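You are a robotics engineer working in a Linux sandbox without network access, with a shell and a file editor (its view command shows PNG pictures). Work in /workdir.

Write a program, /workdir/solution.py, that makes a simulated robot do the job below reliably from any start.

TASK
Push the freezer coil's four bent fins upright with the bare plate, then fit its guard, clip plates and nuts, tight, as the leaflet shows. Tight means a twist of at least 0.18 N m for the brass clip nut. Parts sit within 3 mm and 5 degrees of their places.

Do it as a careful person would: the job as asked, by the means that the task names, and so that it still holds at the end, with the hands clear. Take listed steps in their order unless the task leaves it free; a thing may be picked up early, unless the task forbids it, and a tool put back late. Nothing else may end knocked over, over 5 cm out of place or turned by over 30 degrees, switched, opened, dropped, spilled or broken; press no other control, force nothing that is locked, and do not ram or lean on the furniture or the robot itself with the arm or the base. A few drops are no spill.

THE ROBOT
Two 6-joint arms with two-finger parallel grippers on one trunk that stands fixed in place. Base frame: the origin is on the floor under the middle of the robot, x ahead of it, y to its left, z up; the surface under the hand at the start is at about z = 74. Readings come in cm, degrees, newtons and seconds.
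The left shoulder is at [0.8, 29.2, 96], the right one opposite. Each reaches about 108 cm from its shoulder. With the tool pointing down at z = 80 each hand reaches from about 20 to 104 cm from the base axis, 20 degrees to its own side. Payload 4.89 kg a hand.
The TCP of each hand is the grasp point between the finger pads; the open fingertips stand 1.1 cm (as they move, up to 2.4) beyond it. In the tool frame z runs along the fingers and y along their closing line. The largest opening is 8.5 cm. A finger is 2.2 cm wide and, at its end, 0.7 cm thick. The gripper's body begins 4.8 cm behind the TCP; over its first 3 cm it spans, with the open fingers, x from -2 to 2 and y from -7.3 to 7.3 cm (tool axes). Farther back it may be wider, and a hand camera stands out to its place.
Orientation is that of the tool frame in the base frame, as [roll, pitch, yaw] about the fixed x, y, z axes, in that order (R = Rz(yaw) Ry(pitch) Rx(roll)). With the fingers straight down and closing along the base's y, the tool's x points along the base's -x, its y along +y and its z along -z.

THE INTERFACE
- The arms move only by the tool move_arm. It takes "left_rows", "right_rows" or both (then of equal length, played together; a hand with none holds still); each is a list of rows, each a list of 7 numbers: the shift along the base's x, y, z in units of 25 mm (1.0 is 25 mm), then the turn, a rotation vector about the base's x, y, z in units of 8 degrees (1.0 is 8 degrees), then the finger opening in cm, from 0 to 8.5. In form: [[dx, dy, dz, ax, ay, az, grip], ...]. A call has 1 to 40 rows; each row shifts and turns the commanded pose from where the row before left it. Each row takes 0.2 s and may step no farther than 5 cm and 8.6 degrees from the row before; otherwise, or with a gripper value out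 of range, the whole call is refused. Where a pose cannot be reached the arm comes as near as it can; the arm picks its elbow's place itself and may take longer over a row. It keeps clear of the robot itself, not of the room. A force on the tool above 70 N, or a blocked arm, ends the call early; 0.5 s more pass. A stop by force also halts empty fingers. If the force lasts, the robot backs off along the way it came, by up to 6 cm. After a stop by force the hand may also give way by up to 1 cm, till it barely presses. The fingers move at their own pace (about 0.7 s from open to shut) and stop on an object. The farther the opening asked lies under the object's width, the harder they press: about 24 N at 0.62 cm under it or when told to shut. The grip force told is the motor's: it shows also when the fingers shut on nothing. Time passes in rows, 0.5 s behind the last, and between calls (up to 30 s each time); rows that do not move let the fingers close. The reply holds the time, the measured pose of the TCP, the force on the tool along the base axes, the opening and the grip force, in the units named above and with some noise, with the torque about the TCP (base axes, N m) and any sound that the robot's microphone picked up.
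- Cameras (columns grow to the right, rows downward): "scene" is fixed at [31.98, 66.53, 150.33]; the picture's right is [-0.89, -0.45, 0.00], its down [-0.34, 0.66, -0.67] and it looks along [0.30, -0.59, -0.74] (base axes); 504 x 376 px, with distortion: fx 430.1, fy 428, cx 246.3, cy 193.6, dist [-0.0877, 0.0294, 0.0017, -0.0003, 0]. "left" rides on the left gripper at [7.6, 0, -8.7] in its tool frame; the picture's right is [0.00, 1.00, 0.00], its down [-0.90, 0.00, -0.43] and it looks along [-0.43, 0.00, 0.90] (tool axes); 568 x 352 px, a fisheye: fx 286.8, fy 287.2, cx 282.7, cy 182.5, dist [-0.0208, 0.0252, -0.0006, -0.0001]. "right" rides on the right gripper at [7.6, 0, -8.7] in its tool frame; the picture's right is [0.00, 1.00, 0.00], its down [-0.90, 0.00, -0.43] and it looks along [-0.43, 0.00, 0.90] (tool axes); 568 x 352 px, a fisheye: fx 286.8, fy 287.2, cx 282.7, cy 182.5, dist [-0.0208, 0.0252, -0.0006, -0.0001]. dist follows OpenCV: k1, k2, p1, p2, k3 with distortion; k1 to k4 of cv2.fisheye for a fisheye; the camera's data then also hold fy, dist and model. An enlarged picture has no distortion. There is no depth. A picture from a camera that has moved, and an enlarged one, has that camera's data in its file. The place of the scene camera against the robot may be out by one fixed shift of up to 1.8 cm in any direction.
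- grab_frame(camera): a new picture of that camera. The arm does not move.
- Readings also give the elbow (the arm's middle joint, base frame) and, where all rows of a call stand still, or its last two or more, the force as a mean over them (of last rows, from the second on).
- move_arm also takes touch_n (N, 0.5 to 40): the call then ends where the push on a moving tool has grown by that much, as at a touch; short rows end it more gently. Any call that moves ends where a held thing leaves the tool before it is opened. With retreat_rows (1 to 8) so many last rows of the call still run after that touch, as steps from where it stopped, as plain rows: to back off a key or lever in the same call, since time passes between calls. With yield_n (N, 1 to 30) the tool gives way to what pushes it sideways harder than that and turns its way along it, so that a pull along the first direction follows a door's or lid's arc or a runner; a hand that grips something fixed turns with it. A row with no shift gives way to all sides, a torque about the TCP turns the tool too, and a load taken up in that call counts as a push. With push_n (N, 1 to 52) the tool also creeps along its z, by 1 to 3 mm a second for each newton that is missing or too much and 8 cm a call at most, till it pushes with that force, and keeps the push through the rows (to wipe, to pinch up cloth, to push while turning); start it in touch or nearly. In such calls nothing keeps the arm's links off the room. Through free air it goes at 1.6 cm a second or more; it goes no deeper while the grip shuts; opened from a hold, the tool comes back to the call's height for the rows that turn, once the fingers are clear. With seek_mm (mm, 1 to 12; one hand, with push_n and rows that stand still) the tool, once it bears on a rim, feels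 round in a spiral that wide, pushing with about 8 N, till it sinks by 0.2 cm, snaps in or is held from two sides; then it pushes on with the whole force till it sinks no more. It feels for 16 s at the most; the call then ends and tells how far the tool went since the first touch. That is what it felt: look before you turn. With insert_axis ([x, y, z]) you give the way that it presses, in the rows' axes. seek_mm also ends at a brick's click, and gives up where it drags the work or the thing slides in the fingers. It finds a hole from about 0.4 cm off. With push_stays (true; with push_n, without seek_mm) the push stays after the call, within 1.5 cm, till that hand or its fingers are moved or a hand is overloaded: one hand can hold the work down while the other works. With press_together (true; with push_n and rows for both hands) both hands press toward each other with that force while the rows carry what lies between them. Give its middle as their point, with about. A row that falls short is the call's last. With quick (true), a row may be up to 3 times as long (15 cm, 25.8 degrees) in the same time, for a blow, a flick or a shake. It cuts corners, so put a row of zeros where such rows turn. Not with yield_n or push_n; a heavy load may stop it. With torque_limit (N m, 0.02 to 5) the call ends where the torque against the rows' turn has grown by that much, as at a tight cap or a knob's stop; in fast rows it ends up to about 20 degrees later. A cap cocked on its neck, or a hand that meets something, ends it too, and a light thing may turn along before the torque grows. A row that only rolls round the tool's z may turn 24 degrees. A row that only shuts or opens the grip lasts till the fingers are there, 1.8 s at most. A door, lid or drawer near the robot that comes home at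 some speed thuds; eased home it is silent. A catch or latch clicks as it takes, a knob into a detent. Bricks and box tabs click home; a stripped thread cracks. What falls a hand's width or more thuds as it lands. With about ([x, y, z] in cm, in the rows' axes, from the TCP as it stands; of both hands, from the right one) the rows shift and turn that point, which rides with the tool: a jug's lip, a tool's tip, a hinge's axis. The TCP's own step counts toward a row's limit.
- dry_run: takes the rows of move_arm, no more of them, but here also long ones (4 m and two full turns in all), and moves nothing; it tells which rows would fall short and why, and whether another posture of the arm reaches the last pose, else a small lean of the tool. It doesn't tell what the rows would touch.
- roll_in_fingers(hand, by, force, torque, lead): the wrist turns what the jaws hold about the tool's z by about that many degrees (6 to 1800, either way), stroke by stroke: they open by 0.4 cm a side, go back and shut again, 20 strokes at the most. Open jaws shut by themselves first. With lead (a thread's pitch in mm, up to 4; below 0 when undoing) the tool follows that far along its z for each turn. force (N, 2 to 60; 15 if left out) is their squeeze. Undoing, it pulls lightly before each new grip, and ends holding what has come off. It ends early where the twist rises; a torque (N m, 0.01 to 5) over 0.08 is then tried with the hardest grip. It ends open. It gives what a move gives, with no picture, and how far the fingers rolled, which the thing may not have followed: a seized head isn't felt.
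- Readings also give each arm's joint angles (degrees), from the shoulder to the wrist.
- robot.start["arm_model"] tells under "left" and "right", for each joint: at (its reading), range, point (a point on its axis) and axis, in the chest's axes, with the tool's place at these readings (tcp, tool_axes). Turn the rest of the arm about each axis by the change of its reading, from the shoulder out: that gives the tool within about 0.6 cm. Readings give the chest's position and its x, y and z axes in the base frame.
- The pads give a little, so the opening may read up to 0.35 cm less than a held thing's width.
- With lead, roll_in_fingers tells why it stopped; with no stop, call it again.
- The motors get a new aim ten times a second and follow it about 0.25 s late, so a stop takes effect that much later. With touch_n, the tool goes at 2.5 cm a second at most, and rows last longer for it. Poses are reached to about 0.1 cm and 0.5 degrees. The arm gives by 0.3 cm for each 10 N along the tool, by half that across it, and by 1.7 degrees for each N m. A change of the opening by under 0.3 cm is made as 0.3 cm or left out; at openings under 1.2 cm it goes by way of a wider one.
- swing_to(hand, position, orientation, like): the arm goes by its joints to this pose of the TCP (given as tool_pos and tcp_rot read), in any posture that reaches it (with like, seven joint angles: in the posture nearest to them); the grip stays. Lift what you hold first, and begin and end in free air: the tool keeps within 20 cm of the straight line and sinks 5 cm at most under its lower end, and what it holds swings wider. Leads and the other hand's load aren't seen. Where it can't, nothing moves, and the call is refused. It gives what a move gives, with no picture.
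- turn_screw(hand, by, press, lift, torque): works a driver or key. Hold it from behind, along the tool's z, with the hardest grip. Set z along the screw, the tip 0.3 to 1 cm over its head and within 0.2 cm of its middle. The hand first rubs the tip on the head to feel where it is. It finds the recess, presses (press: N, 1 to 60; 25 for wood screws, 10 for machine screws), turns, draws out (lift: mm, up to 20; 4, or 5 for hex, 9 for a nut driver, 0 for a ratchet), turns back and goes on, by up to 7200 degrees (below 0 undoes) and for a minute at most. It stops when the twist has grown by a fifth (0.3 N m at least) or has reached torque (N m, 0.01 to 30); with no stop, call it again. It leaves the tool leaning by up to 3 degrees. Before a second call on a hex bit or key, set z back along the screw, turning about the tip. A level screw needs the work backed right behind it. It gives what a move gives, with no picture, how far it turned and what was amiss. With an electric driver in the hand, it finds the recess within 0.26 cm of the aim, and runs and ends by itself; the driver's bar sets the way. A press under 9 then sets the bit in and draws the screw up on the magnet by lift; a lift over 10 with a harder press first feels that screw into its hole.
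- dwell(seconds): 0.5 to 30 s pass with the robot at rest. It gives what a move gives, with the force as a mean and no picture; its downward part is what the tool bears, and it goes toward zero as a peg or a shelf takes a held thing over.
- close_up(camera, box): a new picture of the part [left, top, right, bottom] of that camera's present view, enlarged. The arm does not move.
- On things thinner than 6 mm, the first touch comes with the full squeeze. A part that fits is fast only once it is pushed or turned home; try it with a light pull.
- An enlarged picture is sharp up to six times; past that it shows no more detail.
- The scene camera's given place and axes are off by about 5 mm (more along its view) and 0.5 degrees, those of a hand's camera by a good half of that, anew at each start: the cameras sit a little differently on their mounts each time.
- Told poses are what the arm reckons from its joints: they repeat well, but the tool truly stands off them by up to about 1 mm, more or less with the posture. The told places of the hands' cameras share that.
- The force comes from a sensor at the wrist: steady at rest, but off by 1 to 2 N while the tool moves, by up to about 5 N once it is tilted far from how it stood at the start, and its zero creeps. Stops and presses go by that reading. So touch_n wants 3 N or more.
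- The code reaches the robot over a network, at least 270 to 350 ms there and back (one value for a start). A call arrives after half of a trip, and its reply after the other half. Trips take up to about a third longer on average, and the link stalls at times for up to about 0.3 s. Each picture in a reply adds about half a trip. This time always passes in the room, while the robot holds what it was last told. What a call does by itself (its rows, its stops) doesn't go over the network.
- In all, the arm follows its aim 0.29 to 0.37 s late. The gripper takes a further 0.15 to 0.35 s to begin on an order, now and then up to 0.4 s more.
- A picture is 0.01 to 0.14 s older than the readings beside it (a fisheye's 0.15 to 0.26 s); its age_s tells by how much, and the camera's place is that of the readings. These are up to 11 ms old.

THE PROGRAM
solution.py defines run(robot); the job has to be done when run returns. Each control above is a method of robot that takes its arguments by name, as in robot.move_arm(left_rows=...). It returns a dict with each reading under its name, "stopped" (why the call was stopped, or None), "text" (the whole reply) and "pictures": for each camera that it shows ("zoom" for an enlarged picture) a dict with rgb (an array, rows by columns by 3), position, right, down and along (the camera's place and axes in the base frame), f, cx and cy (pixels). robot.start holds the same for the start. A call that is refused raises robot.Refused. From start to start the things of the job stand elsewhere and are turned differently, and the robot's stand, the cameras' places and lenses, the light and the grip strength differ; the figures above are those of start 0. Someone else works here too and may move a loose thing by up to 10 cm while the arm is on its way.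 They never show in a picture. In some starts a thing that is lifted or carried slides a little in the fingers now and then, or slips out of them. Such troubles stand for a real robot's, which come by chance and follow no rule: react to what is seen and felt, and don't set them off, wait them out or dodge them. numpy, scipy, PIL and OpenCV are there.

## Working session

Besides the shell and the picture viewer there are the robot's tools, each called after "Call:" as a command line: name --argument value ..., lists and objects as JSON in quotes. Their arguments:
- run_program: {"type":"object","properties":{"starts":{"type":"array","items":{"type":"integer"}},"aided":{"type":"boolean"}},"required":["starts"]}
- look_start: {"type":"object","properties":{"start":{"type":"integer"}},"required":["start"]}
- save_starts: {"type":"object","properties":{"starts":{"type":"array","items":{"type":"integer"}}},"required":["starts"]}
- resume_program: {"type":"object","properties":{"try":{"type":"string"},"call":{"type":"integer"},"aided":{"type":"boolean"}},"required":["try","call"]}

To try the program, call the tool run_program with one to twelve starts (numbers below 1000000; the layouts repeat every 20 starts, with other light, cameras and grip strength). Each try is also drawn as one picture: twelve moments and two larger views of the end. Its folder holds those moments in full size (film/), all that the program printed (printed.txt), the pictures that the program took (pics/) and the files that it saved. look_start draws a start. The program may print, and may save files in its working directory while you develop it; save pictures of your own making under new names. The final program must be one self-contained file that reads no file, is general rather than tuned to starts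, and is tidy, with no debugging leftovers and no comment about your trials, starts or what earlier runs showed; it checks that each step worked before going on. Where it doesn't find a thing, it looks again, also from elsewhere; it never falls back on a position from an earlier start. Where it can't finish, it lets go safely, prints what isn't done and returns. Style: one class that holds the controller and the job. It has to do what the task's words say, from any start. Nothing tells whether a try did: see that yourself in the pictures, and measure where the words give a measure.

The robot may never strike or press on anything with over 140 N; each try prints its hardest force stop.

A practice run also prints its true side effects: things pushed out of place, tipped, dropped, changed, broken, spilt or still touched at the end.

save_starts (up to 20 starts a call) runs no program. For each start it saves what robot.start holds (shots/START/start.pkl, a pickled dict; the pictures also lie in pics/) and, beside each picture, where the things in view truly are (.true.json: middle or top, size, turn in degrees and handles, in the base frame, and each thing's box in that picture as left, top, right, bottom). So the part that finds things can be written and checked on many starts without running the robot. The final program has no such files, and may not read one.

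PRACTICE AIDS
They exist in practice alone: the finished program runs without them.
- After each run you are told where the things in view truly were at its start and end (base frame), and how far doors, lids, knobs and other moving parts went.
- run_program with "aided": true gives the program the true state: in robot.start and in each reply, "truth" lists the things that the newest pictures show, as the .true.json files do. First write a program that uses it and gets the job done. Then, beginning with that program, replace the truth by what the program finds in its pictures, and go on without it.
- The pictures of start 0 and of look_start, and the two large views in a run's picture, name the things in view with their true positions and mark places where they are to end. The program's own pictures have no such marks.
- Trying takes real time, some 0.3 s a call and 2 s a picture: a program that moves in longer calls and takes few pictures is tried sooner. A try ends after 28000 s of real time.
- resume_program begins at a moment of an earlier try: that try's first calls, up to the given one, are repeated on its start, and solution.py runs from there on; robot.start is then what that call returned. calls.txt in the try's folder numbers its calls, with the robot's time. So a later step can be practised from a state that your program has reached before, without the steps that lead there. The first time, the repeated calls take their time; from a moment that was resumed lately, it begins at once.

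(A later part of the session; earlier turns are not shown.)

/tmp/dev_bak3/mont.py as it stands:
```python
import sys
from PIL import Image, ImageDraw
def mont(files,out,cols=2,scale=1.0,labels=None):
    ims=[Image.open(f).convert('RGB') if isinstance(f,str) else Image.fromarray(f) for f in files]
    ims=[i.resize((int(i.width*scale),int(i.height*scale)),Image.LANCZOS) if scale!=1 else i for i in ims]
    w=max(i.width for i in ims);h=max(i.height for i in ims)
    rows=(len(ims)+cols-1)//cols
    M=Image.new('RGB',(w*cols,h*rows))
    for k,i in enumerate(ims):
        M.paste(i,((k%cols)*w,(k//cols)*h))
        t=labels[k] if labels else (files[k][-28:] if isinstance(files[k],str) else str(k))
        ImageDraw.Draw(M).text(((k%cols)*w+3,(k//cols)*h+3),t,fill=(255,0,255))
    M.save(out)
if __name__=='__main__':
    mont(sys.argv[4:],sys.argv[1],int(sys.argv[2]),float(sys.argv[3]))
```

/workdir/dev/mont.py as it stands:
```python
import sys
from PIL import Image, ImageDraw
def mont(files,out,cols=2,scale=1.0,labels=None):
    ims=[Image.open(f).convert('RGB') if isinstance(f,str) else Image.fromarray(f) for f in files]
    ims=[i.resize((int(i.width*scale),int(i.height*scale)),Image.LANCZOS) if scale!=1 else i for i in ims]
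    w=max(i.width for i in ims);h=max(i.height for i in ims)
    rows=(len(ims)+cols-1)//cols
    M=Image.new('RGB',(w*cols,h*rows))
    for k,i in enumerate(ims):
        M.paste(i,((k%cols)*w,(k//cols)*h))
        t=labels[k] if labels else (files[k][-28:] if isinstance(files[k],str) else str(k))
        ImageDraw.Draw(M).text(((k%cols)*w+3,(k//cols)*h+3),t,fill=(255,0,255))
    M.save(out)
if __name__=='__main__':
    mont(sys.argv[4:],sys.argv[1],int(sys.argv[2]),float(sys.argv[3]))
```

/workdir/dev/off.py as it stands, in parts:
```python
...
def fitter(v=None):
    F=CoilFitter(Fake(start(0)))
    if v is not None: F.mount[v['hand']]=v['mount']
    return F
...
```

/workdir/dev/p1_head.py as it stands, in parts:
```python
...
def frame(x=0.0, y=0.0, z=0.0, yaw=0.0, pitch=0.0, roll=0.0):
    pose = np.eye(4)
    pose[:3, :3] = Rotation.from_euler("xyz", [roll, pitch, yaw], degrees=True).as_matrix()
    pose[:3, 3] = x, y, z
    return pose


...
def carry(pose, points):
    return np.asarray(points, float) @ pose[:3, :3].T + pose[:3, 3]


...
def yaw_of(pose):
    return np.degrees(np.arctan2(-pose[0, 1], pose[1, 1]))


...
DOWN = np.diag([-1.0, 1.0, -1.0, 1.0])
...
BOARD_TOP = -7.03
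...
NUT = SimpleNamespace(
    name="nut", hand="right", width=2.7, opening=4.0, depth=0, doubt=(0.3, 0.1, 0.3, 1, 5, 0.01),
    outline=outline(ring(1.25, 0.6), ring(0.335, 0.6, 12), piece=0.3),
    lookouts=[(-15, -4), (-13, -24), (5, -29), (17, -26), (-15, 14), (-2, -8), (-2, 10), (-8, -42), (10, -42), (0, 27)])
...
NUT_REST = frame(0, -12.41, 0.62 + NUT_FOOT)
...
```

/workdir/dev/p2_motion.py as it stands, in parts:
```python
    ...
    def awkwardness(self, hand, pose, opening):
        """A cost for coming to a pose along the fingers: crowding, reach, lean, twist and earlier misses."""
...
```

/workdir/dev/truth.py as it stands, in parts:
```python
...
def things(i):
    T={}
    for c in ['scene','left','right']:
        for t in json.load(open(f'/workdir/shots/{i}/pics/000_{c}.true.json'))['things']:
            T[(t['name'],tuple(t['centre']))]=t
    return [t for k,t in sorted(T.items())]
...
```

```bash
cd /workdir; cat dev/p3_vision.py dev/p4_coil.py
```

```text
    # ---- Seeing

    def look(self, hand, points=None):
        """An enlarged picture round some points, or of the camera's whole view."""
        lens = self.lens[hand]
        size = np.array(lens["rgb"].shape[1::-1])
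        tool = self.tool(hand)
        box = np.array([[40, 0], size - [40, 0]], float)
        if points is not None:
            camera = tool @ frame(*CAMERA, yaw=90) @ frame(roll=-25.5) @ self.mount[hand]
            rays = carry(inv(camera), points)
            off = np.maximum(norm(rays[:, :2], axis=1, keepdims=True), 1e-6)
            spots = lens["f"] * np.arctan2(off, rays[:, 2:]) * rays[:, :2] / off + [lens["cx"], lens["cy"]]
            low, high = np.clip([spots.min(0), spots.max(0)], *box)
            half = np.maximum((high - low) / 2 + 4, 30)
            box = np.clip([(low + high) / 2 - half, (low + high) / 2 + half], 0, size)
        picture = self.robot.close_up(camera=hand, box=[int(v) for v in box.ravel()])["pictures"]["zoom"]
        camera = np.eye(4)
        camera[:3] = np.column_stack([picture[key] for key in ("right", "down", "along", "position")])
        camera[:3, :3] = Rotation.from_matrix(camera[:3, :3]).as_matrix()
        return {"hand": hand, "tool": tool, "opening": self.opening(hand), "camera": camera,
                "rgb": picture["rgb"].astype(np.float32), "f": picture["f"],
                "centre": np.array([picture["cx"], picture["cy"]])}

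    def view_pose(self, target, distance, yaw=0.0, pitch=0.0, ahead=20.0):
        """The tool pose whose camera has a point at a distance, so many degrees ahead of the tool's z."""
        pose = frame(yaw=yaw, pitch=-pitch) @ DOWN
        ray = np.array([-np.sin(np.radians(ahead)), 0, np.cos(np.radians(ahead))])
        pose[:3, 3] = target - carry(pose, CAMERA + distance * ray)
        return pose

    def visit(self, hand, points, distance, yaw=0.0, pitch=0.0, ahead=20.0, height=100.0):
        """Takes the camera to some points, its yaw counted from the coil's, and looks at them."""
        goal = self.view_pose(points.mean(0), distance, yaw_of(self.coil[hand]) + yaw, pitch, ahead)
        self.travel(hand, self.within_reach(hand, goal), height, 10)
        return self.look(hand, points)

    def project(self, view, points, mount=None):
        """The pixels of points, and their depths."""
        mount = self.mount[view["hand"]] if mount is None else mount
        rays = carry(inv(view["camera"] @ mount), points)
        depth = np.maximum(rays[..., 2:], 0.1)
        return view["f"] * rays[..., :2] / depth + view["centre"], depth[..., 0]

    def visible(self, view, points):
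        """Whether points lie in the picture and clear of the gripper."""
        pixels, _ = self.project(view, points)
        seen = ((pixels > 4) & (pixels < np.array(view["rgb"].shape[1::-1]) - 5)).all(-1)
        into_tool = inv(view["tool"])
        eye = (into_tool @ view["camera"] @ self.mount[view["hand"]])[:3, 3]
        rays = carry(into_tool, points) - eye
        gap = view["opening"] / 2
        tip = 2.5 - 1.3 * (gap / 4.25) ** 3
        for x in (2.0, 1.1, 0.0, -1.1):
            share = (x - eye[0]) / np.minimum(rays[..., 0], -1e-6)
            y, z = np.abs(eye[1] + share * rays[..., 1]), eye[2] + share * rays[..., 2]
            links = (z < tip - 3.7) & (y > np.interp(z, (-7.3, tip - 3.7), (0.5, gap - 0.15)))
            pads = (z < tip) & (y > gap - 0.15) & (y < gap + 1.4) & (abs(x) < 1.5)
            seen &= ~((share < 1) & (links | pads | (z < -4.6)))
        return seen

    def plan_view(self, view, plane, half, cell):
        """A picture redrawn on a plane (columns along its x), and where it is valid."""
        x, y = np.meshgrid(*[np.arange(-h, h + cell / 2, cell) for h in half])
        points = carry(plane, np.stack([x, y, 0 * x], -1))
        return sample(view["rgb"], self.project(view, points)[0]), self.visible(view, points)

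    def directions(self, image, wire):
        """Which way the edges (or bright wires of a width in pixels) run, as doubled-angle vectors."""
        image = cv2.GaussianBlur(np.log(image + 25), (0, 0), max(0.8, wire / 2))
        if wire:
            grey = image.mean(2) * max(0.8, wire / 2) ** 2 / 4
            xx, yy, xy = (cv2.Sobel(grey, -1, *order) for order in ((2, 0), (0, 2), (1, 1)))
            field = np.dstack([yy - xx, -2 * xy]) * (xx + yy < 0)[..., None]
            return field / (norm(field, axis=2, keepdims=True) + 0.03)
        gx, gy = cv2.Sobel(image, -1, 1, 0) / 8, cv2.Sobel(image, -1, 0, 1) / 8
        field = np.dstack([(gx * gx - gy * gy).mean(2), (2 * gx * gy).mean(2)])
        return field / ((gx * gx + gy * gy).mean(2)[..., None] + 0.04 ** 2)

    def search(self, view, model, plane, half, yaws, cell, count=1):
        """The best places of a flat outline on a plane, as (score, pose)."""
        margin = norm(model[:, :2], axis=1).max() + 2 * cell
        pad = int(np.ceil(margin / cell))
        half = np.ceil(np.array(half) / cell) * cell
        image, valid = self.plan_view(view, plane, half + pad * cell, cell)
        field = self.directions(image, model[0, 6] / cell) * valid[..., None]
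        field = cv2.GaussianBlur(field.astype(np.float32), (0, 0), 0.8)
        shares = np.linspace(0.1, 0.9, 9)[:, None, None]
        scores = []
        for yaw in yaws:
            a, b = carry(frame(yaw=yaw), model[:, :3]), carry(frame(yaw=yaw), model[:, 3:6])
            angle = 2 * np.arctan2(b[:, 1] - a[:, 1], b[:, 0] - a[:, 0])
            weights = -np.column_stack([np.cos(angle), np.sin(angle)]) / (len(model) * len(shares))
            spots = np.rint((a + shares * (b - a)) / cell).astype(int) + pad
            template = np.zeros((2 * pad + 1, 2 * pad + 1, 2), np.float32)
            np.add.at(template, (spots[..., 1], spots[..., 0]), weights)
            scores.append(cv2.matchTemplate(field, template, cv2.TM_CCORR))
        scores, found = np.array(scores), []
        for _ in range(count):
            turn, row, column = np.unravel_index(scores.argmax(), scores.shape)
            place = frame(column * cell - half[0], row * cell - half[1], 0, yaws[turn])
            found.append((scores.max(), plane @ place))
            near = pad // 2 + 1
            scores[:, max(0, row - near):row + near, max(0, column - near):column + near] = -1
        return found

    def trace(self, view, model, pose, reach):
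        """Finds each visible piece of an outline within reach (cm) of where the pose puts it.

        Returns the pieces' middles on the thing, and their pixels, normals and contrasts.
        """
        middles = (model[:, :3] + model[:, 3:6]) / 2
        seen = self.visible(view, carry(pose, middles))
        model, middles = model[seen], middles[seen]
        if not len(model):
            return middles, np.zeros((0, 2)), np.zeros((0, 2)), np.zeros(0)
        a, b = (self.project(view, carry(pose, ends))[0] for ends in (model[:, :3], model[:, 3:6]))
        centres, depth = self.project(view, carry(pose, middles))
        scale = view["f"] / np.median(depth)
        normals = (b - a)[:, ::-1] * [-1, 1] / (norm(b - a, axis=1, keepdims=True) + 1e-9)
        reach = max(reach * scale, 2.0)
        span = np.ceil(reach + 4 + 1.5 * scale * model[:, 6].max())
        steps = np.arange(-span, span + 0.1, 0.5)
        lines = a[:, None] + np.linspace(0.1, 0.9, 7)[:, None] * (b - a)[:, None]
        profiles = sample(view["rgb"], lines[:, :, None] + steps[:, None] * normals[:, None, None]).mean(1)
        answers = 4 * norm(gaussian_filter1d(profiles, 1.8, axis=1, order=1), axis=2)
        for wire in set(model[:, 6]) - {0.0}:
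            chosen, width = model[:, 6] == wire, max(1.6, 0.9 * wire * scale)
            answers[chosen] = -3 * width ** 2 * gaussian_filter1d(profiles[chosen].mean(2), width, order=2)
        peaks = (answers > np.roll(answers, 1, 1)) & (answers >= np.roll(answers, -1, 1)) & (abs(steps) <= reach)
        merit = np.where(peaks, answers, 0) * np.exp(-(steps / reach) ** 2)
        best, each = merit.argmax(1).clip(1, len(steps) - 2), np.arange(len(model))
        before, peak, after = (answers[each, best + k] for k in (-1, 0, 1))
        offsets = steps[best] + 0.25 * (before - after) / np.minimum(before - 2 * peak + after, -1e-6)
        return middles, centres + offsets[:, None] * normals, normals, np.where(merit.max(1) > 0, peak, 0)

    def fit(self, views, model, pose, spread, reaches, calibrate=False):
        """Fits an outline to pictures. Returns its pose and the share of it that was confirmed.

        spread is the doubt about the given pose along and about its own axes. With calibrate
        the camera's seat on the hand is fitted too.
        """
        hand = views[0]["hand"]
        spread, step = np.array(spread, float), np.zeros(6)
        if calibrate:
            spread = np.r_[spread, 0.4, 0.4, 0.4, 0.3, 0.3, 0.3]
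            step = np.r_[step, self.mount[hand][:3, 3], turn_of(self.mount[hand])]

        def misses(step):
            mount = nudge(step[6:]) if calibrate else None
            placed = pose @ nudge(step)
            return np.concatenate([((self.project(view, carry(placed, points), mount)[0] - pixels)
                                    * normals).sum(1) for view, (points, pixels, normals, _) in zip(views, traces)])

        for reach in reaches:
            traces = [self.trace(view, model, pose @ nudge(step), reach) for view in views]
            clear = np.concatenate([trace[3] for trace in traces]) > 8
            if clear.sum() < 6:
                return pose, 0.0
            pixel = norm(views[0]["camera"][:3, 3] - pose[:3, 3]) / views[0]["f"]
            scale = max(0.6, 0.25 * reach / pixel)
            for _ in range(4):
                now = misses(step)
                slopes = np.column_stack([(misses(step + 1e-4 * unit) - now) / 1e-4 for unit in np.eye(len(step))])
                weighted = slopes.T * clear / (scale ** 2 + now ** 2)
                step = step - np.linalg.solve(weighted @ slopes + np.diag(spread ** -2.0),
                                              weighted @ now + step / spread ** 2)
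            if calibrate:
                self.mount[hand] = nudge(step[6:])
        confirmed = clear & (abs(misses(step)) < max(1.2, 0.04 / pixel))
        return pose @ nudge(step), confirmed.sum() / max(len(confirmed), 0.4 * len(model) * len(views))

    def sight_held(self):
        """Corrects the held part's place in the fingers."""
        part = self.part
        pose = self.tool(part.hand) @ self.held
        view = self.look(part.hand, corners(pose, part.outline))
        pose, share = self.fit([view], part.outline, pose, part.doubt, (0.5, 0.25, 0.1))
        if share < 0.45 or not self.holding():
            raise Unfinished(f"the {part.name} slipped in the fingers")
        self.held = inv(view["tool"]) @ pose

    # ---- Finding a flat part in any pose

    def edge_field(self, view, wire, blur):
        """The directions of a picture's edges or wires, blurred by so many cm."""
        scale = view["f"] / SEARCH_DISTANCE
        field = cv2.GaussianBlur(np.float32(self.directions(view["rgb"], wire * scale)), (0, 0), blur * scale)
        return np.pad(field[1:-1, 1:-1], ((1, 1), (1, 1), (0, 0)))

    def agreement(self, views, fields, starts, ends):
        """How well each row of pieces in space lies along the edges in some pictures."""
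        scores = []
        for view, field in zip(views, fields):
            a, b = self.project(view, starts)[0], self.project(view, ends)[0]
            angle = 2 * np.arctan2(b[..., 1] - a[..., 1], b[..., 0] - a[..., 0], dtype=np.float32)
            found = sample(field, (a + b) / 2)
            scores.append(np.clip(-found[..., 0] * np.cos(angle) - found[..., 1] * np.sin(angle), 0, 0.4).mean(-1))
        return np.mean(scores, 0)

    def edge_rays(self, view, field):
        """A camera's place, and its rays to the ends of the straight edges that have a plain side."""
        scale = view["f"] / SEARCH_DISTANCE
        found = cv2.createLineSegmentDetector().detect(np.uint8(view["rgb"].mean(2)))[0]
        rays = []
        for ends in [] if found is None else found.reshape(-1, 2, 2):
            length = norm(ends[1] - ends[0]) / scale
            aside = np.linspace(0.5, 1.5, 8)[:, None, None] * (ends[1] - ends[0])[::-1] * [-1, 1] / length
            strips = (sample(field, np.linspace(*ends, 9) + side * aside) for side in (1, -1))
            if length > 2.2 and min(norm(strip, axis=2).mean() for strip in strips) < 0.15:
                rays.append(np.c_[(ends - view["centre"]) / view["f"], (1, 1)])
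        camera = view["camera"] @ self.mount[view["hand"]]
        return camera[:3, 3], np.reshape(rays, (-1, 2, 3)) @ camera[:3, :3].T

    def edges_in_space(self, views, spot):
        """The ends of the straight edges that some pictures show round a spot, the surest first."""
        fields = [self.edge_field(view, 0, 0.04) for view in views]
        sights = [self.edge_rays(view, field) for view, field in zip(views, fields)]
        planes = np.vstack([np.cross(rays[:, 0], rays[:, 1]) for _, rays in sights])
        eyes = np.vstack([np.tile(eye, (len(rays), 1)) for eye, rays in sights])
        found = []
        for eye, pair in zip(eyes, np.vstack([rays for _, rays in sights])):
            depths = (planes * (eyes - eye)).sum(1, keepdims=True) / (planes @ pair.T + 1e-9)
            edges = eye + depths[..., None] * pair
            edges = edges[(abs(edges - spot - (0, 0, 5)) < (18, 18, 11)).all((1, 2))]
            if len(edges):
                stops = np.linspace(edges[:, 0], edges[:, 1], 13, axis=1)
                scores = self.agreement(views, fields, stops[:, :-1], stops[:, 1:])
                found.append((scores.max(), edges[scores.argmax()]))
        kept = []
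        for _, edge in sorted(found, key=lambda answer: -answer[0]):
            if all(min(norm(edge - other), norm(edge - other[::-1])) > 1 for other in kept):
                kept.append(edge)
        return kept

    def poses_on_edge(self, part, edge):
        """The poses above the bench that lay one of a part's long edges along an edge in space."""
        along, poses = frame_along(edge), []
        rolls = np.arange(0, 360, 26 / np.median(np.ptp(part.outline[:, :3], axis=0)))
        turns = along @ np.array([frame(yaw=yaw, roll=roll) for yaw in (0, 180) for roll in rolls])
        for own in np.array(part.edges):
            room = abs(norm(own[1] - own[0]) - norm(edge[1] - edge[0])) / 2 + 0.4
            laid = turns @ inv(frame_along(own))
            poses += [frame(*slide * along[:3, 0]) @ laid for slide in np.arange(-room, room, 0.4)]
        poses = np.vstack(poses)
        lowest = (poses[:, 2, :3] @ part.outline[:, :3].T).min(1) + poses[:, 2, 3]
        return poses[(poses[:, 2, 2] >= np.cos(np.radians(part.steepest))) & (lowest > FLANGE_HEIGHT + BENCH_TOP - 0.5)]

    def locate(self, part, views, spot):
        """The poses at which some pictures show a part round a spot, the surest first."""
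        def roughness(poses):
            if not part.plain:
                return np.zeros(len(poses))
            points = np.array([carry(pose, part.plain) for pose in poses])
            return np.mean([norm(sample(field, self.project(view, points)[0]), axis=2).mean(1)
                            for view, field in zip(views, fields)], 0)

        fields = [self.edge_field(view, part.outline[0, 6], 0.12) for view in views]
        pieces = part.outline[::len(part.outline) // 28]
        longest = np.ptp(part.outline[:, :3], axis=0).max() + 1
        guesses = []
        for edge in [edge for edge in self.edges_in_space(views, spot) if norm(edge[1] - edge[0]) < longest][:120]:
            poses = self.poses_on_edge(part, edge)
            if len(poses):
                ends = pieces[:, :6].reshape(-1, 3) @ poses[:, :3, :3].transpose(0, 2, 1) + poses[:, None, :3, 3]
                scores = self.agreement(views, fields, ends[:, ::2], ends[:, 1::2])
                best = np.argsort(scores)[-20:]
                scores = scores[best] - 0.5 * roughness(poses[best])
                guesses.append((scores.max(), poses[best[scores.argmax()]]))
        crosswise = abs((part.outline[:, 3:6] - part.outline[:, :3]) @ frame_along(part.edges[0])[:3, 0]) < 0.1
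        found = []
        for _, pose in sorted(guesses, key=lambda guess: -guess[0])[:30]:
            pose, share = self.fit(views, part.outline, pose, (0.5, 0.5, 0.5, 4, 4, 4), (0.5, 0.3, 0.15))
            _, cross_share = self.fit(views, part.outline[crosswise], pose, [0.001] * 6, (0.15,))
            found.append((min(share, cross_share + 0.2) - roughness([pose])[0], pose))
        kept = []
        for score, pose in sorted(found, key=lambda answer: -answer[0]):
            places = [corners(other, part.outline, 0) for other in (pose, *kept)]
            if score > 0.55 and all(directed_hausdorff(places[0], other)[0] > 3.5 for other in places[1:]):
                kept.append(pose)
        self.log("locate", part.name, [(round(float(c), 2), np.round(corners(inv(self.coil[part.hand]) @ p, part.outline).mean(0), 1).tolist(), round(tilt_of(p))) for c, p in sorted({round(c, 2): p for c, p in found}.items())[::-1][:5]])
        return kept

    def find(self, part, taken=()):
        """The poses of the parts of a kind at the first lookout that shows any away from the taken clip places."""
        coil = self.coil[part.hand]
        for x, y in self.lost + part.lookouts:
            area = carry(coil @ frame(x, y, -3), rectangle(16, 16)[:4])
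            views = [self.visit(part.hand, area, SEARCH_DISTANCE, yaw, 12, 14, 102) for yaw in (110, -110, 0)]
            poses = [pose for pose in self.locate(part, views, area.mean(0))
                     if all(directed_hausdorff(corners(pose, part.outline, 0),
                                               corners(coil @ place, CLIP.outline, 0))[0] > 1.2 for place in taken)]
            if poses:
                return poses
        raise Unfinished(f"no loose {part.name} was found")

    # ---- The coil

    def spot_coil(self, hand):
        """The coil's rough pose, from high above the bench."""
        for x, y in ((44, 0), (58, 0), (44, 25), (44, -25), (58, 25), (58, -25), (34, 0)):
            self.travel(hand, self.within_reach(hand, frame(x, y, 114) @ DOWN), 105, 10)
            view = self.look(hand)
            plane = frame(x + 14, y, FLANGE_HEIGHT)
            for _, pose in self.search(view, FLANGES, plane, (26, 26), np.arange(-44, 45, 2.0), 0.25, 2):
                near = self.look(hand, corners(pose, FLANGES, 2))
                pose, share = self.fit([near], FLANGES, pose, (1, 1, 1, 0.5, 0.5, 2), (0.8, 0.4, 0.2))
                if share > 0.6 and self.fit([near], FINS, pose, [0.05] * 6, (0.15,))[1] > 0.3:
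                    return pose
        raise Unfinished("the coil was not found")

    def survey(self, hand):
        """Measures the coil's pose and the camera's seat from views all round."""
        coil = next(iter(self.coil.values())) if self.coil else self.spot_coil(hand)
        views = []
        for side, yaw, pitch, distance in ((0, 0, 0, 33), (-10, 0, 0, 23), (10, 0, 0, 23), (0, 30, 15, 28),
                                           (0, 85, 0, 30), (0, 0, -18, 30), (0, -85, 0, 30)):
            goal = self.view_pose(carry(coil, (0, side, 0)), distance, yaw_of(coil) + yaw, pitch)
            self.travel(hand, self.within_reach(hand, goal), 94, 10)
            views.append(self.look(hand, corners(coil, FLANGES, 1.5)))
            level = frame(*coil[:2, 3], FLANGE_HEIGHT, yaw_of(coil))
            if len(views) == 1:
                level = self.search(views[0], FLANGES, level, (2.5, 2.5), np.arange(-3, 3.1), 0.15)[0][1]
            coil, _ = self.fit(views, FLANGES, level, (1, 1, 0.2, 0.1, 0.1, 1), (0.6, 0.3), True)
        coil, share = self.fit(views, COIL, coil, (1, 1, 0.2, 0.1, 0.1, 1), (0.15, 0.1), True)
        if share < 0.6:
            raise Unfinished(f"the coil could not be measured with the {hand} camera")
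        self.coil[hand] = coil
        self.bias[hand] = inv(self.slide_coil(views[0])[0]) @ coil

    def knows_coil(self, hand):
        return hand in self.coil

    def slide_coil(self, view):
        return self.fit([view], FLANGES, self.coil[view["hand"]], (0.5, 0.5, 0.001, 0.001, 0.001, 1), (0.3, 0.15, 0.1))

    def check_coil(self, hand):
        """Follows the coil if it has shifted since it was measured."""
        coil, share = self.slide_coil(self.visit(hand, corners(self.coil[hand], FLANGES, 1.5), 33, height=94))
        if share > 0.5:
            self.coil[hand] = coil @ self.bias[hand]
        else:
            self.survey(hand)
```

```bash
cd /workdir; cat dev/p5_fins.py
```

```text
    # ---- The bare plate

    def standing_plate(self):
        """The bare plate's pose if it is seen standing in its slot, else None."""
        standing = self.coil["right"] @ SLOT @ frame(z=-SLOT_DEPTH, roll=-1)
        showing = PLATE_RIM[PLATE_RIM[:, (2, 5)].min(1) > SLOT_DEPTH]
        views = [self.visit("right", corners(standing, showing, 1.5), 24, yaw, 25, 22, 102) for yaw in (-50, 50)]
        plate, share = self.fit(views, showing, standing, (0.3, 0.2, 0.1, 2, 1, 1), (0.6, 0.3, 0.15))
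        return plate if share > 0.38 else None

    def glide(self, *plates, speed=2.5):
        """Takes the bare plate through some poses, stopping if it meets something or slides in the fingers."""
        opening = self.opening("right")
        for plate in plates:
            if self.move("right", plate @ inv(self.held), speed, touch_n=4) or abs(self.opening("right") - opening) > 0.11:
                raise Unfinished("the bare plate met something or slid in the fingers")

    def insert_bare_plate(self):
        """Feels for the slot with the bare plate's tip, and leaves the plate in it."""
        def tip(across, height):
            return slot @ frame(0, across, height) @ inv(self.held)

        slot = self.coil["right"] @ SLOT
        self.travel("right", tip(0.8, 4))
        self.glide(slot @ frame(0, 0.8, 1.5))
        if self.part is FALLEN_PLATE:
            self.sight_held()
        view = self.look("right", corners(slot, HOLDER))
        slot, _ = self.fit([view], HOLDER, slot, (0.2, 0.2, 0.02, 0.01, 0.01, 0.5), (0.4, 0.2, 0.1))
        short = self.lower("right", tip(0.8, 0), 0.6)
        if self.state["stopped"]:
            self.held = self.held @ frame(z=-short)
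            self.go("right", tip(0.8, 0.5), 3)
            for across in sorted(np.arange(-0.6, 0.61, 0.04), key=abs):
                self.go("right", tip(across, 0.5), 3)
                if self.lower("right", tip(across, -0.7), 0) < 0.15 and self.lower("right", tip(across, -SLOT_DEPTH)) < 2:
                    return self.release("right", self.part.opening, 9)
                self.go("right", tip(across, 0.5), 3)
        raise Unfinished("the bare plate did not go back into its slot")

    def stand_bare_plate(self, plate):
        """Takes the fallen bare plate by its edges, and stands it in its slot or lays it where that is easier."""
        place = self.take(FALLEN_PLATE, plate, [SLOT @ frame(z=-SLOT_DEPTH)], PLATE_RESTS)
        if tilt_of(place) < 45:
            self.insert_bare_plate()
        else:
            self.set_down(place, (3, 2.5), 5.0)

    def take_bare_plate(self, plate):
        """Takes the bare plate by its upper end and draws it up to above the coil."""
        self.travel("right", plate @ BLADE_HOLD @ frame(z=-7), 102)
        self.pick(BARE_PLATE, plate, plate @ BLADE_HOLD)
        self.shift("right", (0, 0, max(1, FLANGE_HEIGHT + BLADE_CLEARANCE - 2.5 - plate[2, 3])), 3)

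    def sight_blade(self):
        """Corrects the blade's place across the fingers, from its dark edge-on shape against a flange."""
        plate = self.tool("right") @ self.held
        view = self.look("right", carry(plate, [(-2, y, z) for y in (-1, 1) for z in (-1, 7.5)]))
        grey = cv2.GaussianBlur(np.log(view["rgb"] + 25), (0, 0), 1.2)
        slopes = np.gradient(grey, axis=1)
        side = np.sign((inv(plate) @ view["camera"] @ self.mount["right"])[1, 3])
        sides = np.array([np.linspace((-2, -0.05 * side, 0.5), (-2, -0.05 * side, 7), 20),
                          np.linspace((-1.5, 0.05 * side, 0), (1.4, 0.05 * side, 0), 20)])
        tries = [frame(0, y, 11, roll=roll) @ frame(z=-11)
                 for y in np.arange(-0.15, 0.16, 0.03) for roll in np.arange(-3, 3.01, 0.06)]
        pixels, _ = self.project(view, np.array([carry(plate @ step, sides) for step in tries]))
        edges = side * sample(slopes, pixels).mean(axis=(2, 3))
        contrast = edges[:, 1] - edges[:, 0]
        self.held = self.held @ tries[contrast.argmax()]

    def watch_blade(self):
        """Corrects the blade's place along the fingers' faces by the left camera. Returns whether it sits well."""
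        tool = self.coil["left"] @ inv(self.coil["right"]) @ self.tool("right")
        plate = tool @ self.held @ frame(z=-1.5)
        view = self.look("left", corners(plate, BARE_PLATE.outline, 3))
        face = BARE_PLATE.outline[:, (0, 2, 1, 3, 5, 4, 6)]
        plate = self.search(view, face, plate @ frame(roll=90), (3.5, 3), range(-18, 19), 0.08)[0][1] @ frame(roll=-90)
        plate, share = self.fit([view], BARE_PLATE.outline, plate, (0.5, 0.01, 0.5, 0.05, 3, 0.05), (0.4, 0.15))
        if share > 0.4:
            self.held = inv(tool) @ plate
        slip = self.held @ BLADE_HOLD
        return share > 0.4 and norm(slip[:3, 3]) < 0.9 and tilt_of(slip) < 6

    def measure_blade(self):
        """Shows the bare plate to both cameras over the left flange, to learn how it sits in the fingers."""
        coil = self.coil["right"]
        tip = inv(coil) @ self.tool("right") @ self.held
        self.glide(*[coil @ stop for stop in BLADE_ROUTE if stop[1, 3] > tip[1, 3] - 0.5],
                   coil @ BLADE_SPOT @ frame(z=2.2, pitch=-10, roll=8))
        self.sight_blade()
        if not self.watch_blade():
            raise Unfinished("the bare plate slid in the fingers")

    def regrip_blade(self):
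        """Stands the bare plate on its tip between loose fingers, and grips it anew."""
        if not self.holding():
            raise Unfinished("the bare plate slipped out of the fingers")
        spot = self.coil["right"] @ BLADE_SPOT
        self.travel("right", spot @ frame(z=5.5) @ BLADE_HOLD)
        self.watch_blade()
        self.go("right", spot @ frame(z=2.5) @ inv(self.held), 4)
        self.lower("right", spot @ inv(self.held), 3)
        self.set_grip("right", 1.4)
        self.go("right", spot @ BLADE_HOLD, 2.5)
        self.set_grip("right", 0.0)
        self.held = inv(BLADE_HOLD)

    # ---- The fins

    def bent_flaps(self):
        """The flaps whose tops the left camera does not see in line with their fins."""
        view = self.look("left", corners(self.coil["left"], FINS))
        coil, _ = self.fit([view], FINS, self.coil["left"], [0.1] * 6, (0.2, 0.1))
        bent = []
        for x, y, side in FLAPS:
            flap, share = self.fit([view], FLAP, coil @ frame(x, y), (0.01, 0.3, 0.01, 0.01, 0.01, 0.01), (0.25, 0.1))
            if share < 0.6 or abs((inv(coil) @ flap)[1, 3] - y) > 0.06:
                bent.append((x, y, side))
        return bent

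    def push_flap(self, x, y, side, press):
        """Slips the blade in behind a flap, and pushes till it also meets the straight part of the fin."""
        def blade(along, across, z=-1.15):
            return self.coil["right"] @ frame(x - np.sign(x) * along, y + side * across, z)

        self.glide(self.coil["right"] @ BLADE_ROUTE[-1], blade(5.2, 0.5, BLADE_CLEARANCE))
        self.glide(blade(5.2, 0.5), speed=1.5)
        self.move("right", blade(5.2, 0.92) @ inv(self.held), 1.0)
        self.glide(blade(1.4, 0.92), speed=1.5)
        self.move("right", blade(1.4, 0.085 - press) @ inv(self.held), 0.6)
        self.move("right", blade(1.4, 0.5) @ inv(self.held), 1.5)
        self.glide(blade(1.4, 0.5, BLADE_CLEARANCE))

    def push_flaps(self):
        """Pushes the flaps till they are seen upright, a little farther each round."""
        for press in (0.25, 0.33, 0.41):
            for flap in self.bent:
                self.measure_blade()
                self.push_flap(*flap, press)
            self.measure_blade()
            self.glide(*[self.coil["right"] @ stop for stop in BLADE_ROUTE[::-1]])
            self.bent = self.bent_flaps()
            if not self.bent:
                break

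    def straighten_fins(self):
        plate = self.standing_plate()
        if plate is None:
            plate = self.find(BARE_PLATE, STANDS)[0]
            if tilt_of(plate) > 60 or self.awkwardness("right", plate @ BLADE_HOLD, BARE_PLATE.opening) > 3:
                return self.stand_bare_plate(plate)
        self.take_bare_plate(plate)
        watch = self.view_pose(carry(self.coil["left"], (-1, 12.6, 7)), 38, yaw_of(self.coil["left"]) - 90, 33, 10)
        self.travel("left", self.within_reach("left", watch), 110, 10)
        if not self.watch_blade():
            self.regrip_blade()
        for _ in range(5):
            with suppress(Unfinished):
                self.push_flaps()
                return self.insert_bare_plate()
            self.regrip_blade()
        self.insert_bare_plate()

    def fins_done(self):
        return not self.bent and self.standing_plate() is not None
```

```bash
cd /workdir; cat dev/truth.py; cat > /tmp/t1.py <<'E'
exec(open('/workdir/dev/off.py').read())
import base64
F=fitter(); d=pickle.loads(base64.b64decode(open('runs/025_start107/ck_6.txt').read())); F.__dict__.update(d)
print(F.coil['right'][:3,3],yaw_of(F.coil['right']))
def hold(spin, lean): return frame(z=0.3, yaw=spin) @ frame(pitch=lean) @ frame(z=1.45) @ DOWN
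def easiest(place, lean):
    poses = [place @ hold(spin, lean) for spin in range(0, 360, 10)]
    costs = [F.awkwardness("right", pose, NUT.opening) if pose[2, 2] < -0.3 else np.inf for pose in poses]
    return min(costs)
c=F.coil['right']; leans=range(-140,141,10)
t=time.time(); R={l:easiest(c@NUT_REST,l) for l in leans}; print({l:round(v,1) for l,v in R.items()},time.time()-t)
for x,y in ((-14,-20),(-13,-23),(-9,-24),(-14,-8),(-15,-12),(5,-35),(-3,-34.5),(-20,-20),(-8,-20)):
    print((x,y),[ (yaw,round(min(easiest(c@frame(x,y,BOARD_TOP+1.35,yaw,90),l)+R[l] for l in (-70,-60,-50,-40,-30,30,40,50,60,70)),1)) for yaw in range(0,360,45)],flush=True)
E
timeout 500 python3 /tmp/t1.py | sed 's/np.float64//g'
```

```text
import pickle,json,numpy as np
def things(i):
    T={}
    for c in ['scene','left','right']:
        for t in json.load(open(f'/workdir/shots/{i}/pics/000_{c}.true.json'))['things']:
            T[(t['name'],tuple(t['centre']))]=t
    return [t for k,t in sorted(T.items())]
def start(i): return pickle.load(open(f'/workdir/shots/{i}/start.pkl','rb'))
[44.98 20.67 81.84] 8.86522693343227
{-140: inf, -130: inf, -120: inf, -110: inf, -100: inf, -90: inf, -80: inf, -70: (6.7), -60: (3.9), -50: (2.2), -40: (1.1), -30: (0.5), -20: (0.3), -10: (0.1), 0: (0.0), 10: (0.1), 20: (0.3), 30: (0.5), 40: (1.1), 50: (2.1), 60: (3.9), 70: (6.7), 80: inf, 90: inf, 100: inf, 110: inf, 120: inf, 130: inf, 140: inf} 1.177297592163086
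(-14, -20) [(0, (10.8)), (45, (7.5)), (90, (9.2)), (135, (11.0)), (180, (9.7)), (225, (6.6)), (270, (12.0)), (315, (7.2))]
(-13, -23) [(0, (4.5)), (45, (7.2)), (90, (6.1)), (135, (7.2)), (180, (7.2)), (225, (16.7)), (270, (14.9)), (315, (14.6))]
(-9, -24) [(0, (4.5)), (45, (7.2)), (90, (11.3)), (135, (5.4)), (180, (9.4)), (225, (14.9)), (270, (16.5)), (315, (13.7))]
(-14, -8) [(0, (19.6)), (45, (32.2)), (90, (32.5)), (135, (17.2)), (180, (13.5)), (225, (8.2)), (270, (12.0)), (315, (17.5))]
(-15, -12) [(0, (17.8)), (45, (17.9)), (90, (18.4)), (135, (10.6)), (180, (14.4)), (225, (7.2)), (270, (9.8)), (315, (15.2))]
(5, -35) [(0, (5.7)), (45, (8.7)), (90, (7.1)), (135, (9.3)), (180, (5.6)), (225, (5.4)), (270, (4.6)), (315, (5.4))]
(-3, -34.5) [(0, (6.5)), (45, (10.6)), (90, (11.6)), (135, (16.2)), (180, (9.1)), (225, (5.4)), (270, (4.6)), (315, (5.4))]
(-20, -20) [(0, (3.3)), (45, (4.5)), (90, (3.3)), (135, (7.3)), (180, (19.7)), (225, (4.7)), (270, (3.3)), (315, (4.8))]
(-8, -20) [(0, (10.8)), (45, (20.9)), (90, (11.8)), (135, (15.0)), (180, (9.3)), (225, (7.3)), (270, (10.6)), (315, (5.4))]
```

```bash
cd /workdir; nproc; python3 - <<'E'
exec(open('/workdir/dev/off.py').read())
for t in things(7): print(t['name'],t['centre'],t.get('size'),t.get('turn'))
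print(things(7)[0].keys())
E
python3 -c "
from PIL import Image
a=Image.open('/workdir/runs/025_start107/film.png'); print(a.size)"
```

```text
2
brass clip nut [28.0, 4.3, 75.3] [2.7, 2.7, 1.7] None
brass clip nut [33.9, -7.1, 75.7] [2.7, 2.7, 1.7] None
first bent freezer fin [39.9, 24.6, 80.7] None None
folded work shirt [54.1, -36.0, 76.9] [28.6, 37.2, 2.0] None
folded work shirt [55.7, -35.3, 74.9] [28.6, 37.2, 2.0] None
fourth bent freezer fin [49.4, 16.0, 80.7] None None
freezer coil [45.0, 20.7, 78.9] [30.4, 21.6, 8.0] None
freezer coil leaflet [73.2, 20.9, 87.3] [42.0, 19.3, 26.5] None
green kit board [42.6, 20.3, 76.2] [72.0, 29.0, 4.4] None
padded clip plate [51.3, -0.1, 78.0] [14.4, 4.4, 0.6] None
padded clip plate [52.6, -9.0, 78.0] [14.4, 4.4, 0.6] None
second bent freezer fin [49.0, 22.6, 80.7] None None
short return bend [55.2, 76.5, 76.7] [4.8, 1.3, 3.9] None
standing bare plate [38.3, -10.9, 82.1] [14.4, 4.5, 0.5] None
third bent freezer fin [42.1, 18.5, 80.7] None None
wire guard [43.3, 54.4, 76.2] [27.3, 17.3, 2.7] None
dict_keys(['name', 'centre', 'size', 'yaw', 'tilt', 'foot_top_z', 'box'])
(1280, 1000)
```

View /workdir/runs/025_start107/film.png

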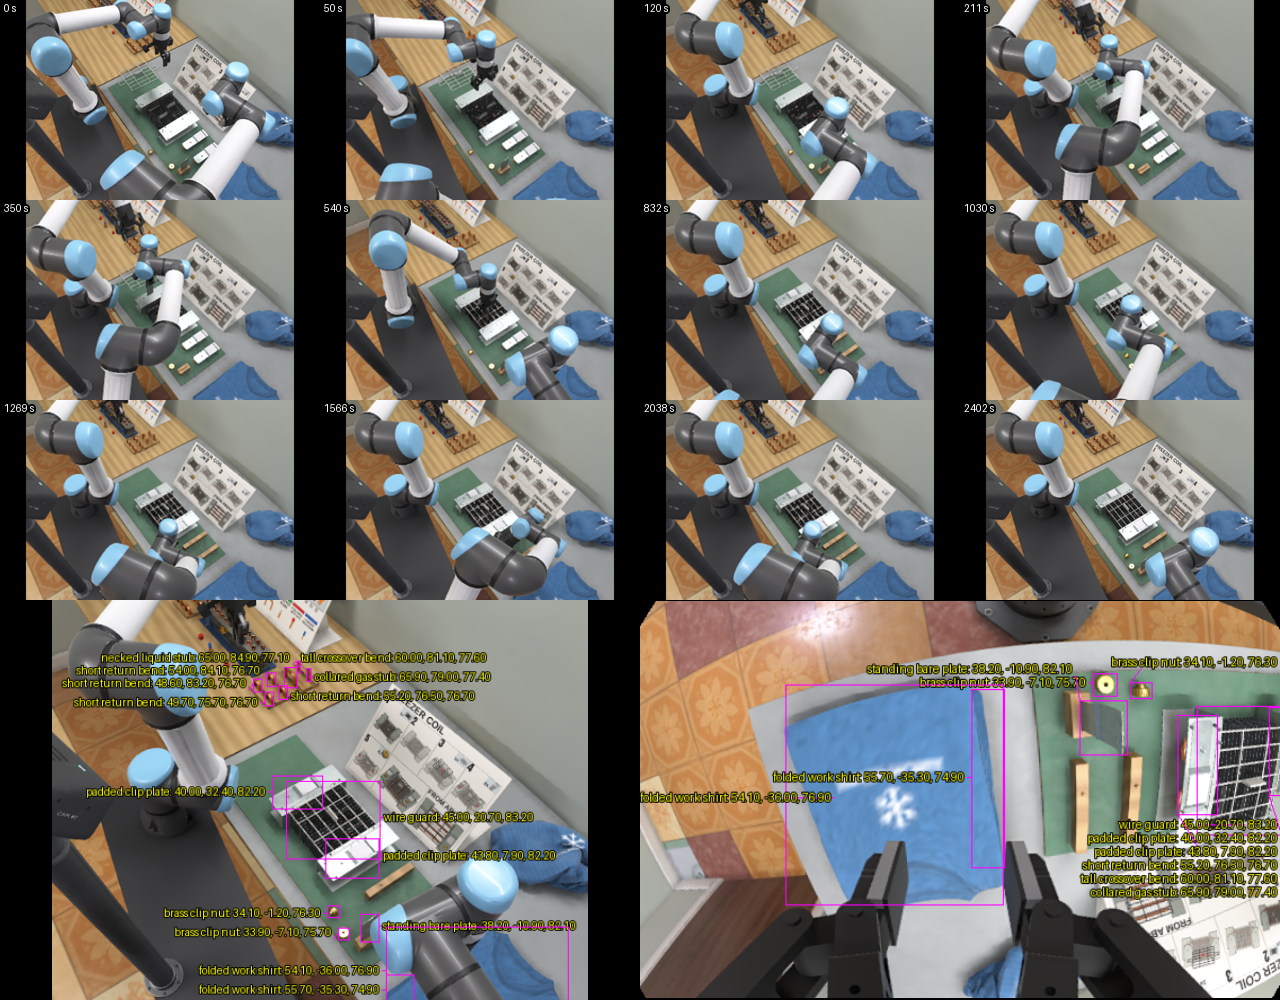

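```bash
cd /workdir; cat > /tmp/t2.py <<'E'
exec(open('/workdir/dev/off.py').read())
import base64,sys
F=fitter(); d=pickle.loads(base64.b64decode(open('runs/025_start107/ck_6.txt').read())); F.__dict__.update(d)
def hold(spin, lean): return frame(z=0.3, yaw=spin) @ frame(pitch=lean) @ frame(z=1.45) @ DOWN
def easiest(place, lean, spins=range(0,360,10)):
    poses = [place @ hold(spin, lean) for spin in spins]
    costs = [F.awkwardness("right", pose, NUT.opening) if pose[2, 2] < -0.3 else np.inf for pose in poses]
    return min(costs)
L=(-70,-60,-50,-40,-30,30,40,50,60,70)
C=[(-9,-24,0),(-7,-25.5,0),(-13,-23,0),(-3,-26,0),(7,-26,180),(9,-26,180),(3,-34,270),(-8,-20,315),(-14,-20,225),(-14.5,-8,270),(-14.5,0,270),(0,26,0),(0,26,180),(0,28,270),(5,22,90)]
print(C)
for i in range(20):
    T=things(i); co=[t for t in T if t['name']=='freezer coil'][0]
    yaw=(co['yaw']+45)%90-45
    c=frame(*co['centre'][:2],81.9,yaw); F.coil['right']=c
    R={l:easiest(c@NUT_REST,l) for l in L}
    print(i,np.round(co['centre'][:2]),round(yaw),[(np.round(carry(inv(c),t['centre'])[:2]).tolist(),round(t['tilt'])) for t in T if 'nut' in t['name']])
    print('    ',[round(float(min(easiest(c@frame(x,y,BOARD_TOP+1.35,yaw,90),l,(0,180))+R[l] for l in L)),1) for x,y,yaw in C],flush=True)
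E
timeout 500 python3 /tmp/t2.py | sed 's/np.float64//g'
```

```text
[(-9, -24, 0), (-7, -25.5, 0), (-13, -23, 0), (-3, -26, 0), (7, -26, 180), (9, -26, 180), (3, -34, 270), (-8, -20, 315), (-14, -20, 225), (-14.5, -8, 270), (-14.5, 0, 270), (0, 26, 0), (0, 26, 180), (0, 28, 270), (5, 22, 90)]
0 [66. -3.] -9 [([-14.0, -12.0], 0), ([13.0, -28.0], 0)]
     [4.5, 7.2, 4.5, 7.2, 7.1, 7.1, 4.5, 5.3, 5.5, 28.8, 28.7, 69.8, 4.5, 5.4, 86.8]
1 [69.  2.] 10 [([-16.0, -26.0], 0), ([9.0, -35.0], 0)]
     [4.5, 7.2, 4.5, 7.2, 7.1, 7.1, 4.5, 5.3, 4.7, 28.7, 28.8, 86.3, 4.5, 5.4, 79.9]
2 [69.  0.] -4 [([-16.0, -17.0], 0), ([-8.0, -26.0], 0)]
     [4.5, 7.2, 4.5, 7.2, 7.1, 7.1, 4.5, 5.3, 4.6, 28.8, 28.8, 103.7, 4.5, 5.4, 114.2]
3 [72. -0.] 4 [([-13.0, -34.0], 0), ([-5.0, -26.0], 0)]
     [4.5, 7.2, 4.5, 7.2, 7.1, 7.1, 4.5, 5.3, 4.7, 28.7, 28.8, 109.2, 4.5, 5.4, 107.0]
4 [50. -3.] -1 [([-15.0, -13.0], 0), ([9.0, -34.0], 0)]
     [4.5, 7.2, 4.5, 7.2, 7.1, 7.1, 4.5, 5.3, 12.1, 28.8, 28.8, 5.3, 5.3, 5.4, 7.2]
5 [57.  1.] -7 [([-15.0, -25.0], 0), ([-18.0, 3.0], 49)]
     [4.5, 7.2, 4.5, 7.2, 7.1, 7.1, 4.5, 5.3, 6.6, 28.7, 29.0, 27.2, 4.5, 5.4, 50.5]
6 [59.  2.] 12 [([6.0, -27.0], 0), ([13.0, -33.0], 13)]
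     [4.5, 7.2, 4.5, 7.2, 7.1, 7.1, 4.5, 5.3, 4.7, 28.7, 28.8, 20.5, 4.5, 5.4, 19.4]
7 [45. 21.] 9 [([-19.0, -14.0], 90), ([-15.0, -26.0], 0)]
     [4.5, 7.2, 4.5, 7.2, 7.2, 7.2, 4.6, 5.4, 6.6, 28.7, 30.0, 102.6, 27.7, 5.5, 127.7]
8 [77.  2.] -13 [([-16.0, -14.0], 0), ([1.0, -35.0], 0)]
     [4.5, 7.2, 4.5, 7.2, 7.2, 7.2, 4.6, 5.4, 4.6, 28.8, 30.0, 191.4, 40.0, 20.9, 209.8]
9 [62. -3.] -6 [([-17.0, -3.0], 0), ([-14.0, 3.0], 0)]
     [4.5, 7.2, 4.5, 7.2, 7.1, 7.1, 4.5, 5.3, 6.6, 28.8, 28.8, 39.9, 4.5, 5.4, 55.2]
10 [48. 10.] -3 [([-15.0, -7.0], 0), ([4.0, -25.0], 0)]
     [4.5, 7.2, 4.5, 7.2, 7.2, 7.2, 4.6, 5.4, 7.2, 28.7, 29.9, 39.9, 7.2, 5.5, 71.9]
11 [50. -0.] -9 [([-17.0, 1.0], 0), ([4.0, -35.0], 0)]
     [4.5, 7.2, 4.5, 7.2, 7.2, 7.2, 4.6, 5.4, 12.2, 28.7, 29.9, 7.2, 5.3, 5.5, 7.2]
12 [69.  1.] -14 [([1.0, -26.0], 0), ([10.0, -26.0], 0)]
     [4.5, 7.2, 4.5, 7.2, 7.2, 7.2, 4.6, 5.4, 4.6, 28.8, 30.0, 121.7, 4.5, 5.5, 145.6]
13 [48. -9.] -8 [([1.0, -35.0], 0), ([10.0, -25.0], 0)]
     [4.5, 7.2, 4.5, 7.2, 7.1, 7.1, 4.6, 5.4, 28.9, 30.0, 28.8, 7.2, 4.5, 5.5, 5.4]
14 [76. -4.] -11 [([-18.0, -22.0], 48), ([-15.0, -8.0], 0)]
     [4.5, 7.2, 4.5, 7.2, 7.1, 7.1, 4.5, 5.3, 4.7, 28.8, 28.8, 149.8, 4.6, 5.4, 161.8]
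15 [64. -2.] 14 [([-19.0, -2.0], 90), ([2.0, -26.0], 0)]
     [4.5, 7.1, 4.5, 7.1, 7.1, 7.1, 4.5, 5.3, 4.7, 28.7, 28.7, 12.9, 4.5, 5.4, 7.2]
16 [48. -4.] 2 [([-14.0, -13.0], 0), ([9.0, -35.0], 0)]
     [4.5, 7.2, 4.5, 7.2, 7.1, 7.1, 4.5, 5.4, 17.7, 28.8, 28.8, 5.4, 5.3, 5.5, 5.4]
17 [48.  6.] 8 [([-5.0, -27.0], 0), ([13.0, -32.0], 90)]
     [4.5, 7.2, 4.5, 7.2, 7.1, 7.1, 4.5, 5.3, 7.2, 28.8, 28.8, 7.2, 13.6, 5.4, 7.2]
18 [48. 10.] 8 [([-6.0, -34.0], 0), ([2.0, -37.0], 42)]
     [4.5, 7.2, 4.5, 7.2, 7.1, 7.1, 4.5, 5.3, 6.6, 28.8, 28.7, 26.6, 16.6, 5.4, 45.0]
19 [59.  1.] 10 [([-15.0, -3.0], 0), ([21.0, -25.0], 0)]
     [4.5, 7.2, 4.5, 7.2, 7.1, 7.1, 4.5, 5.3, 4.7, 28.7, 28.8, 10.7, 4.5, 5.4, 11.4]
```

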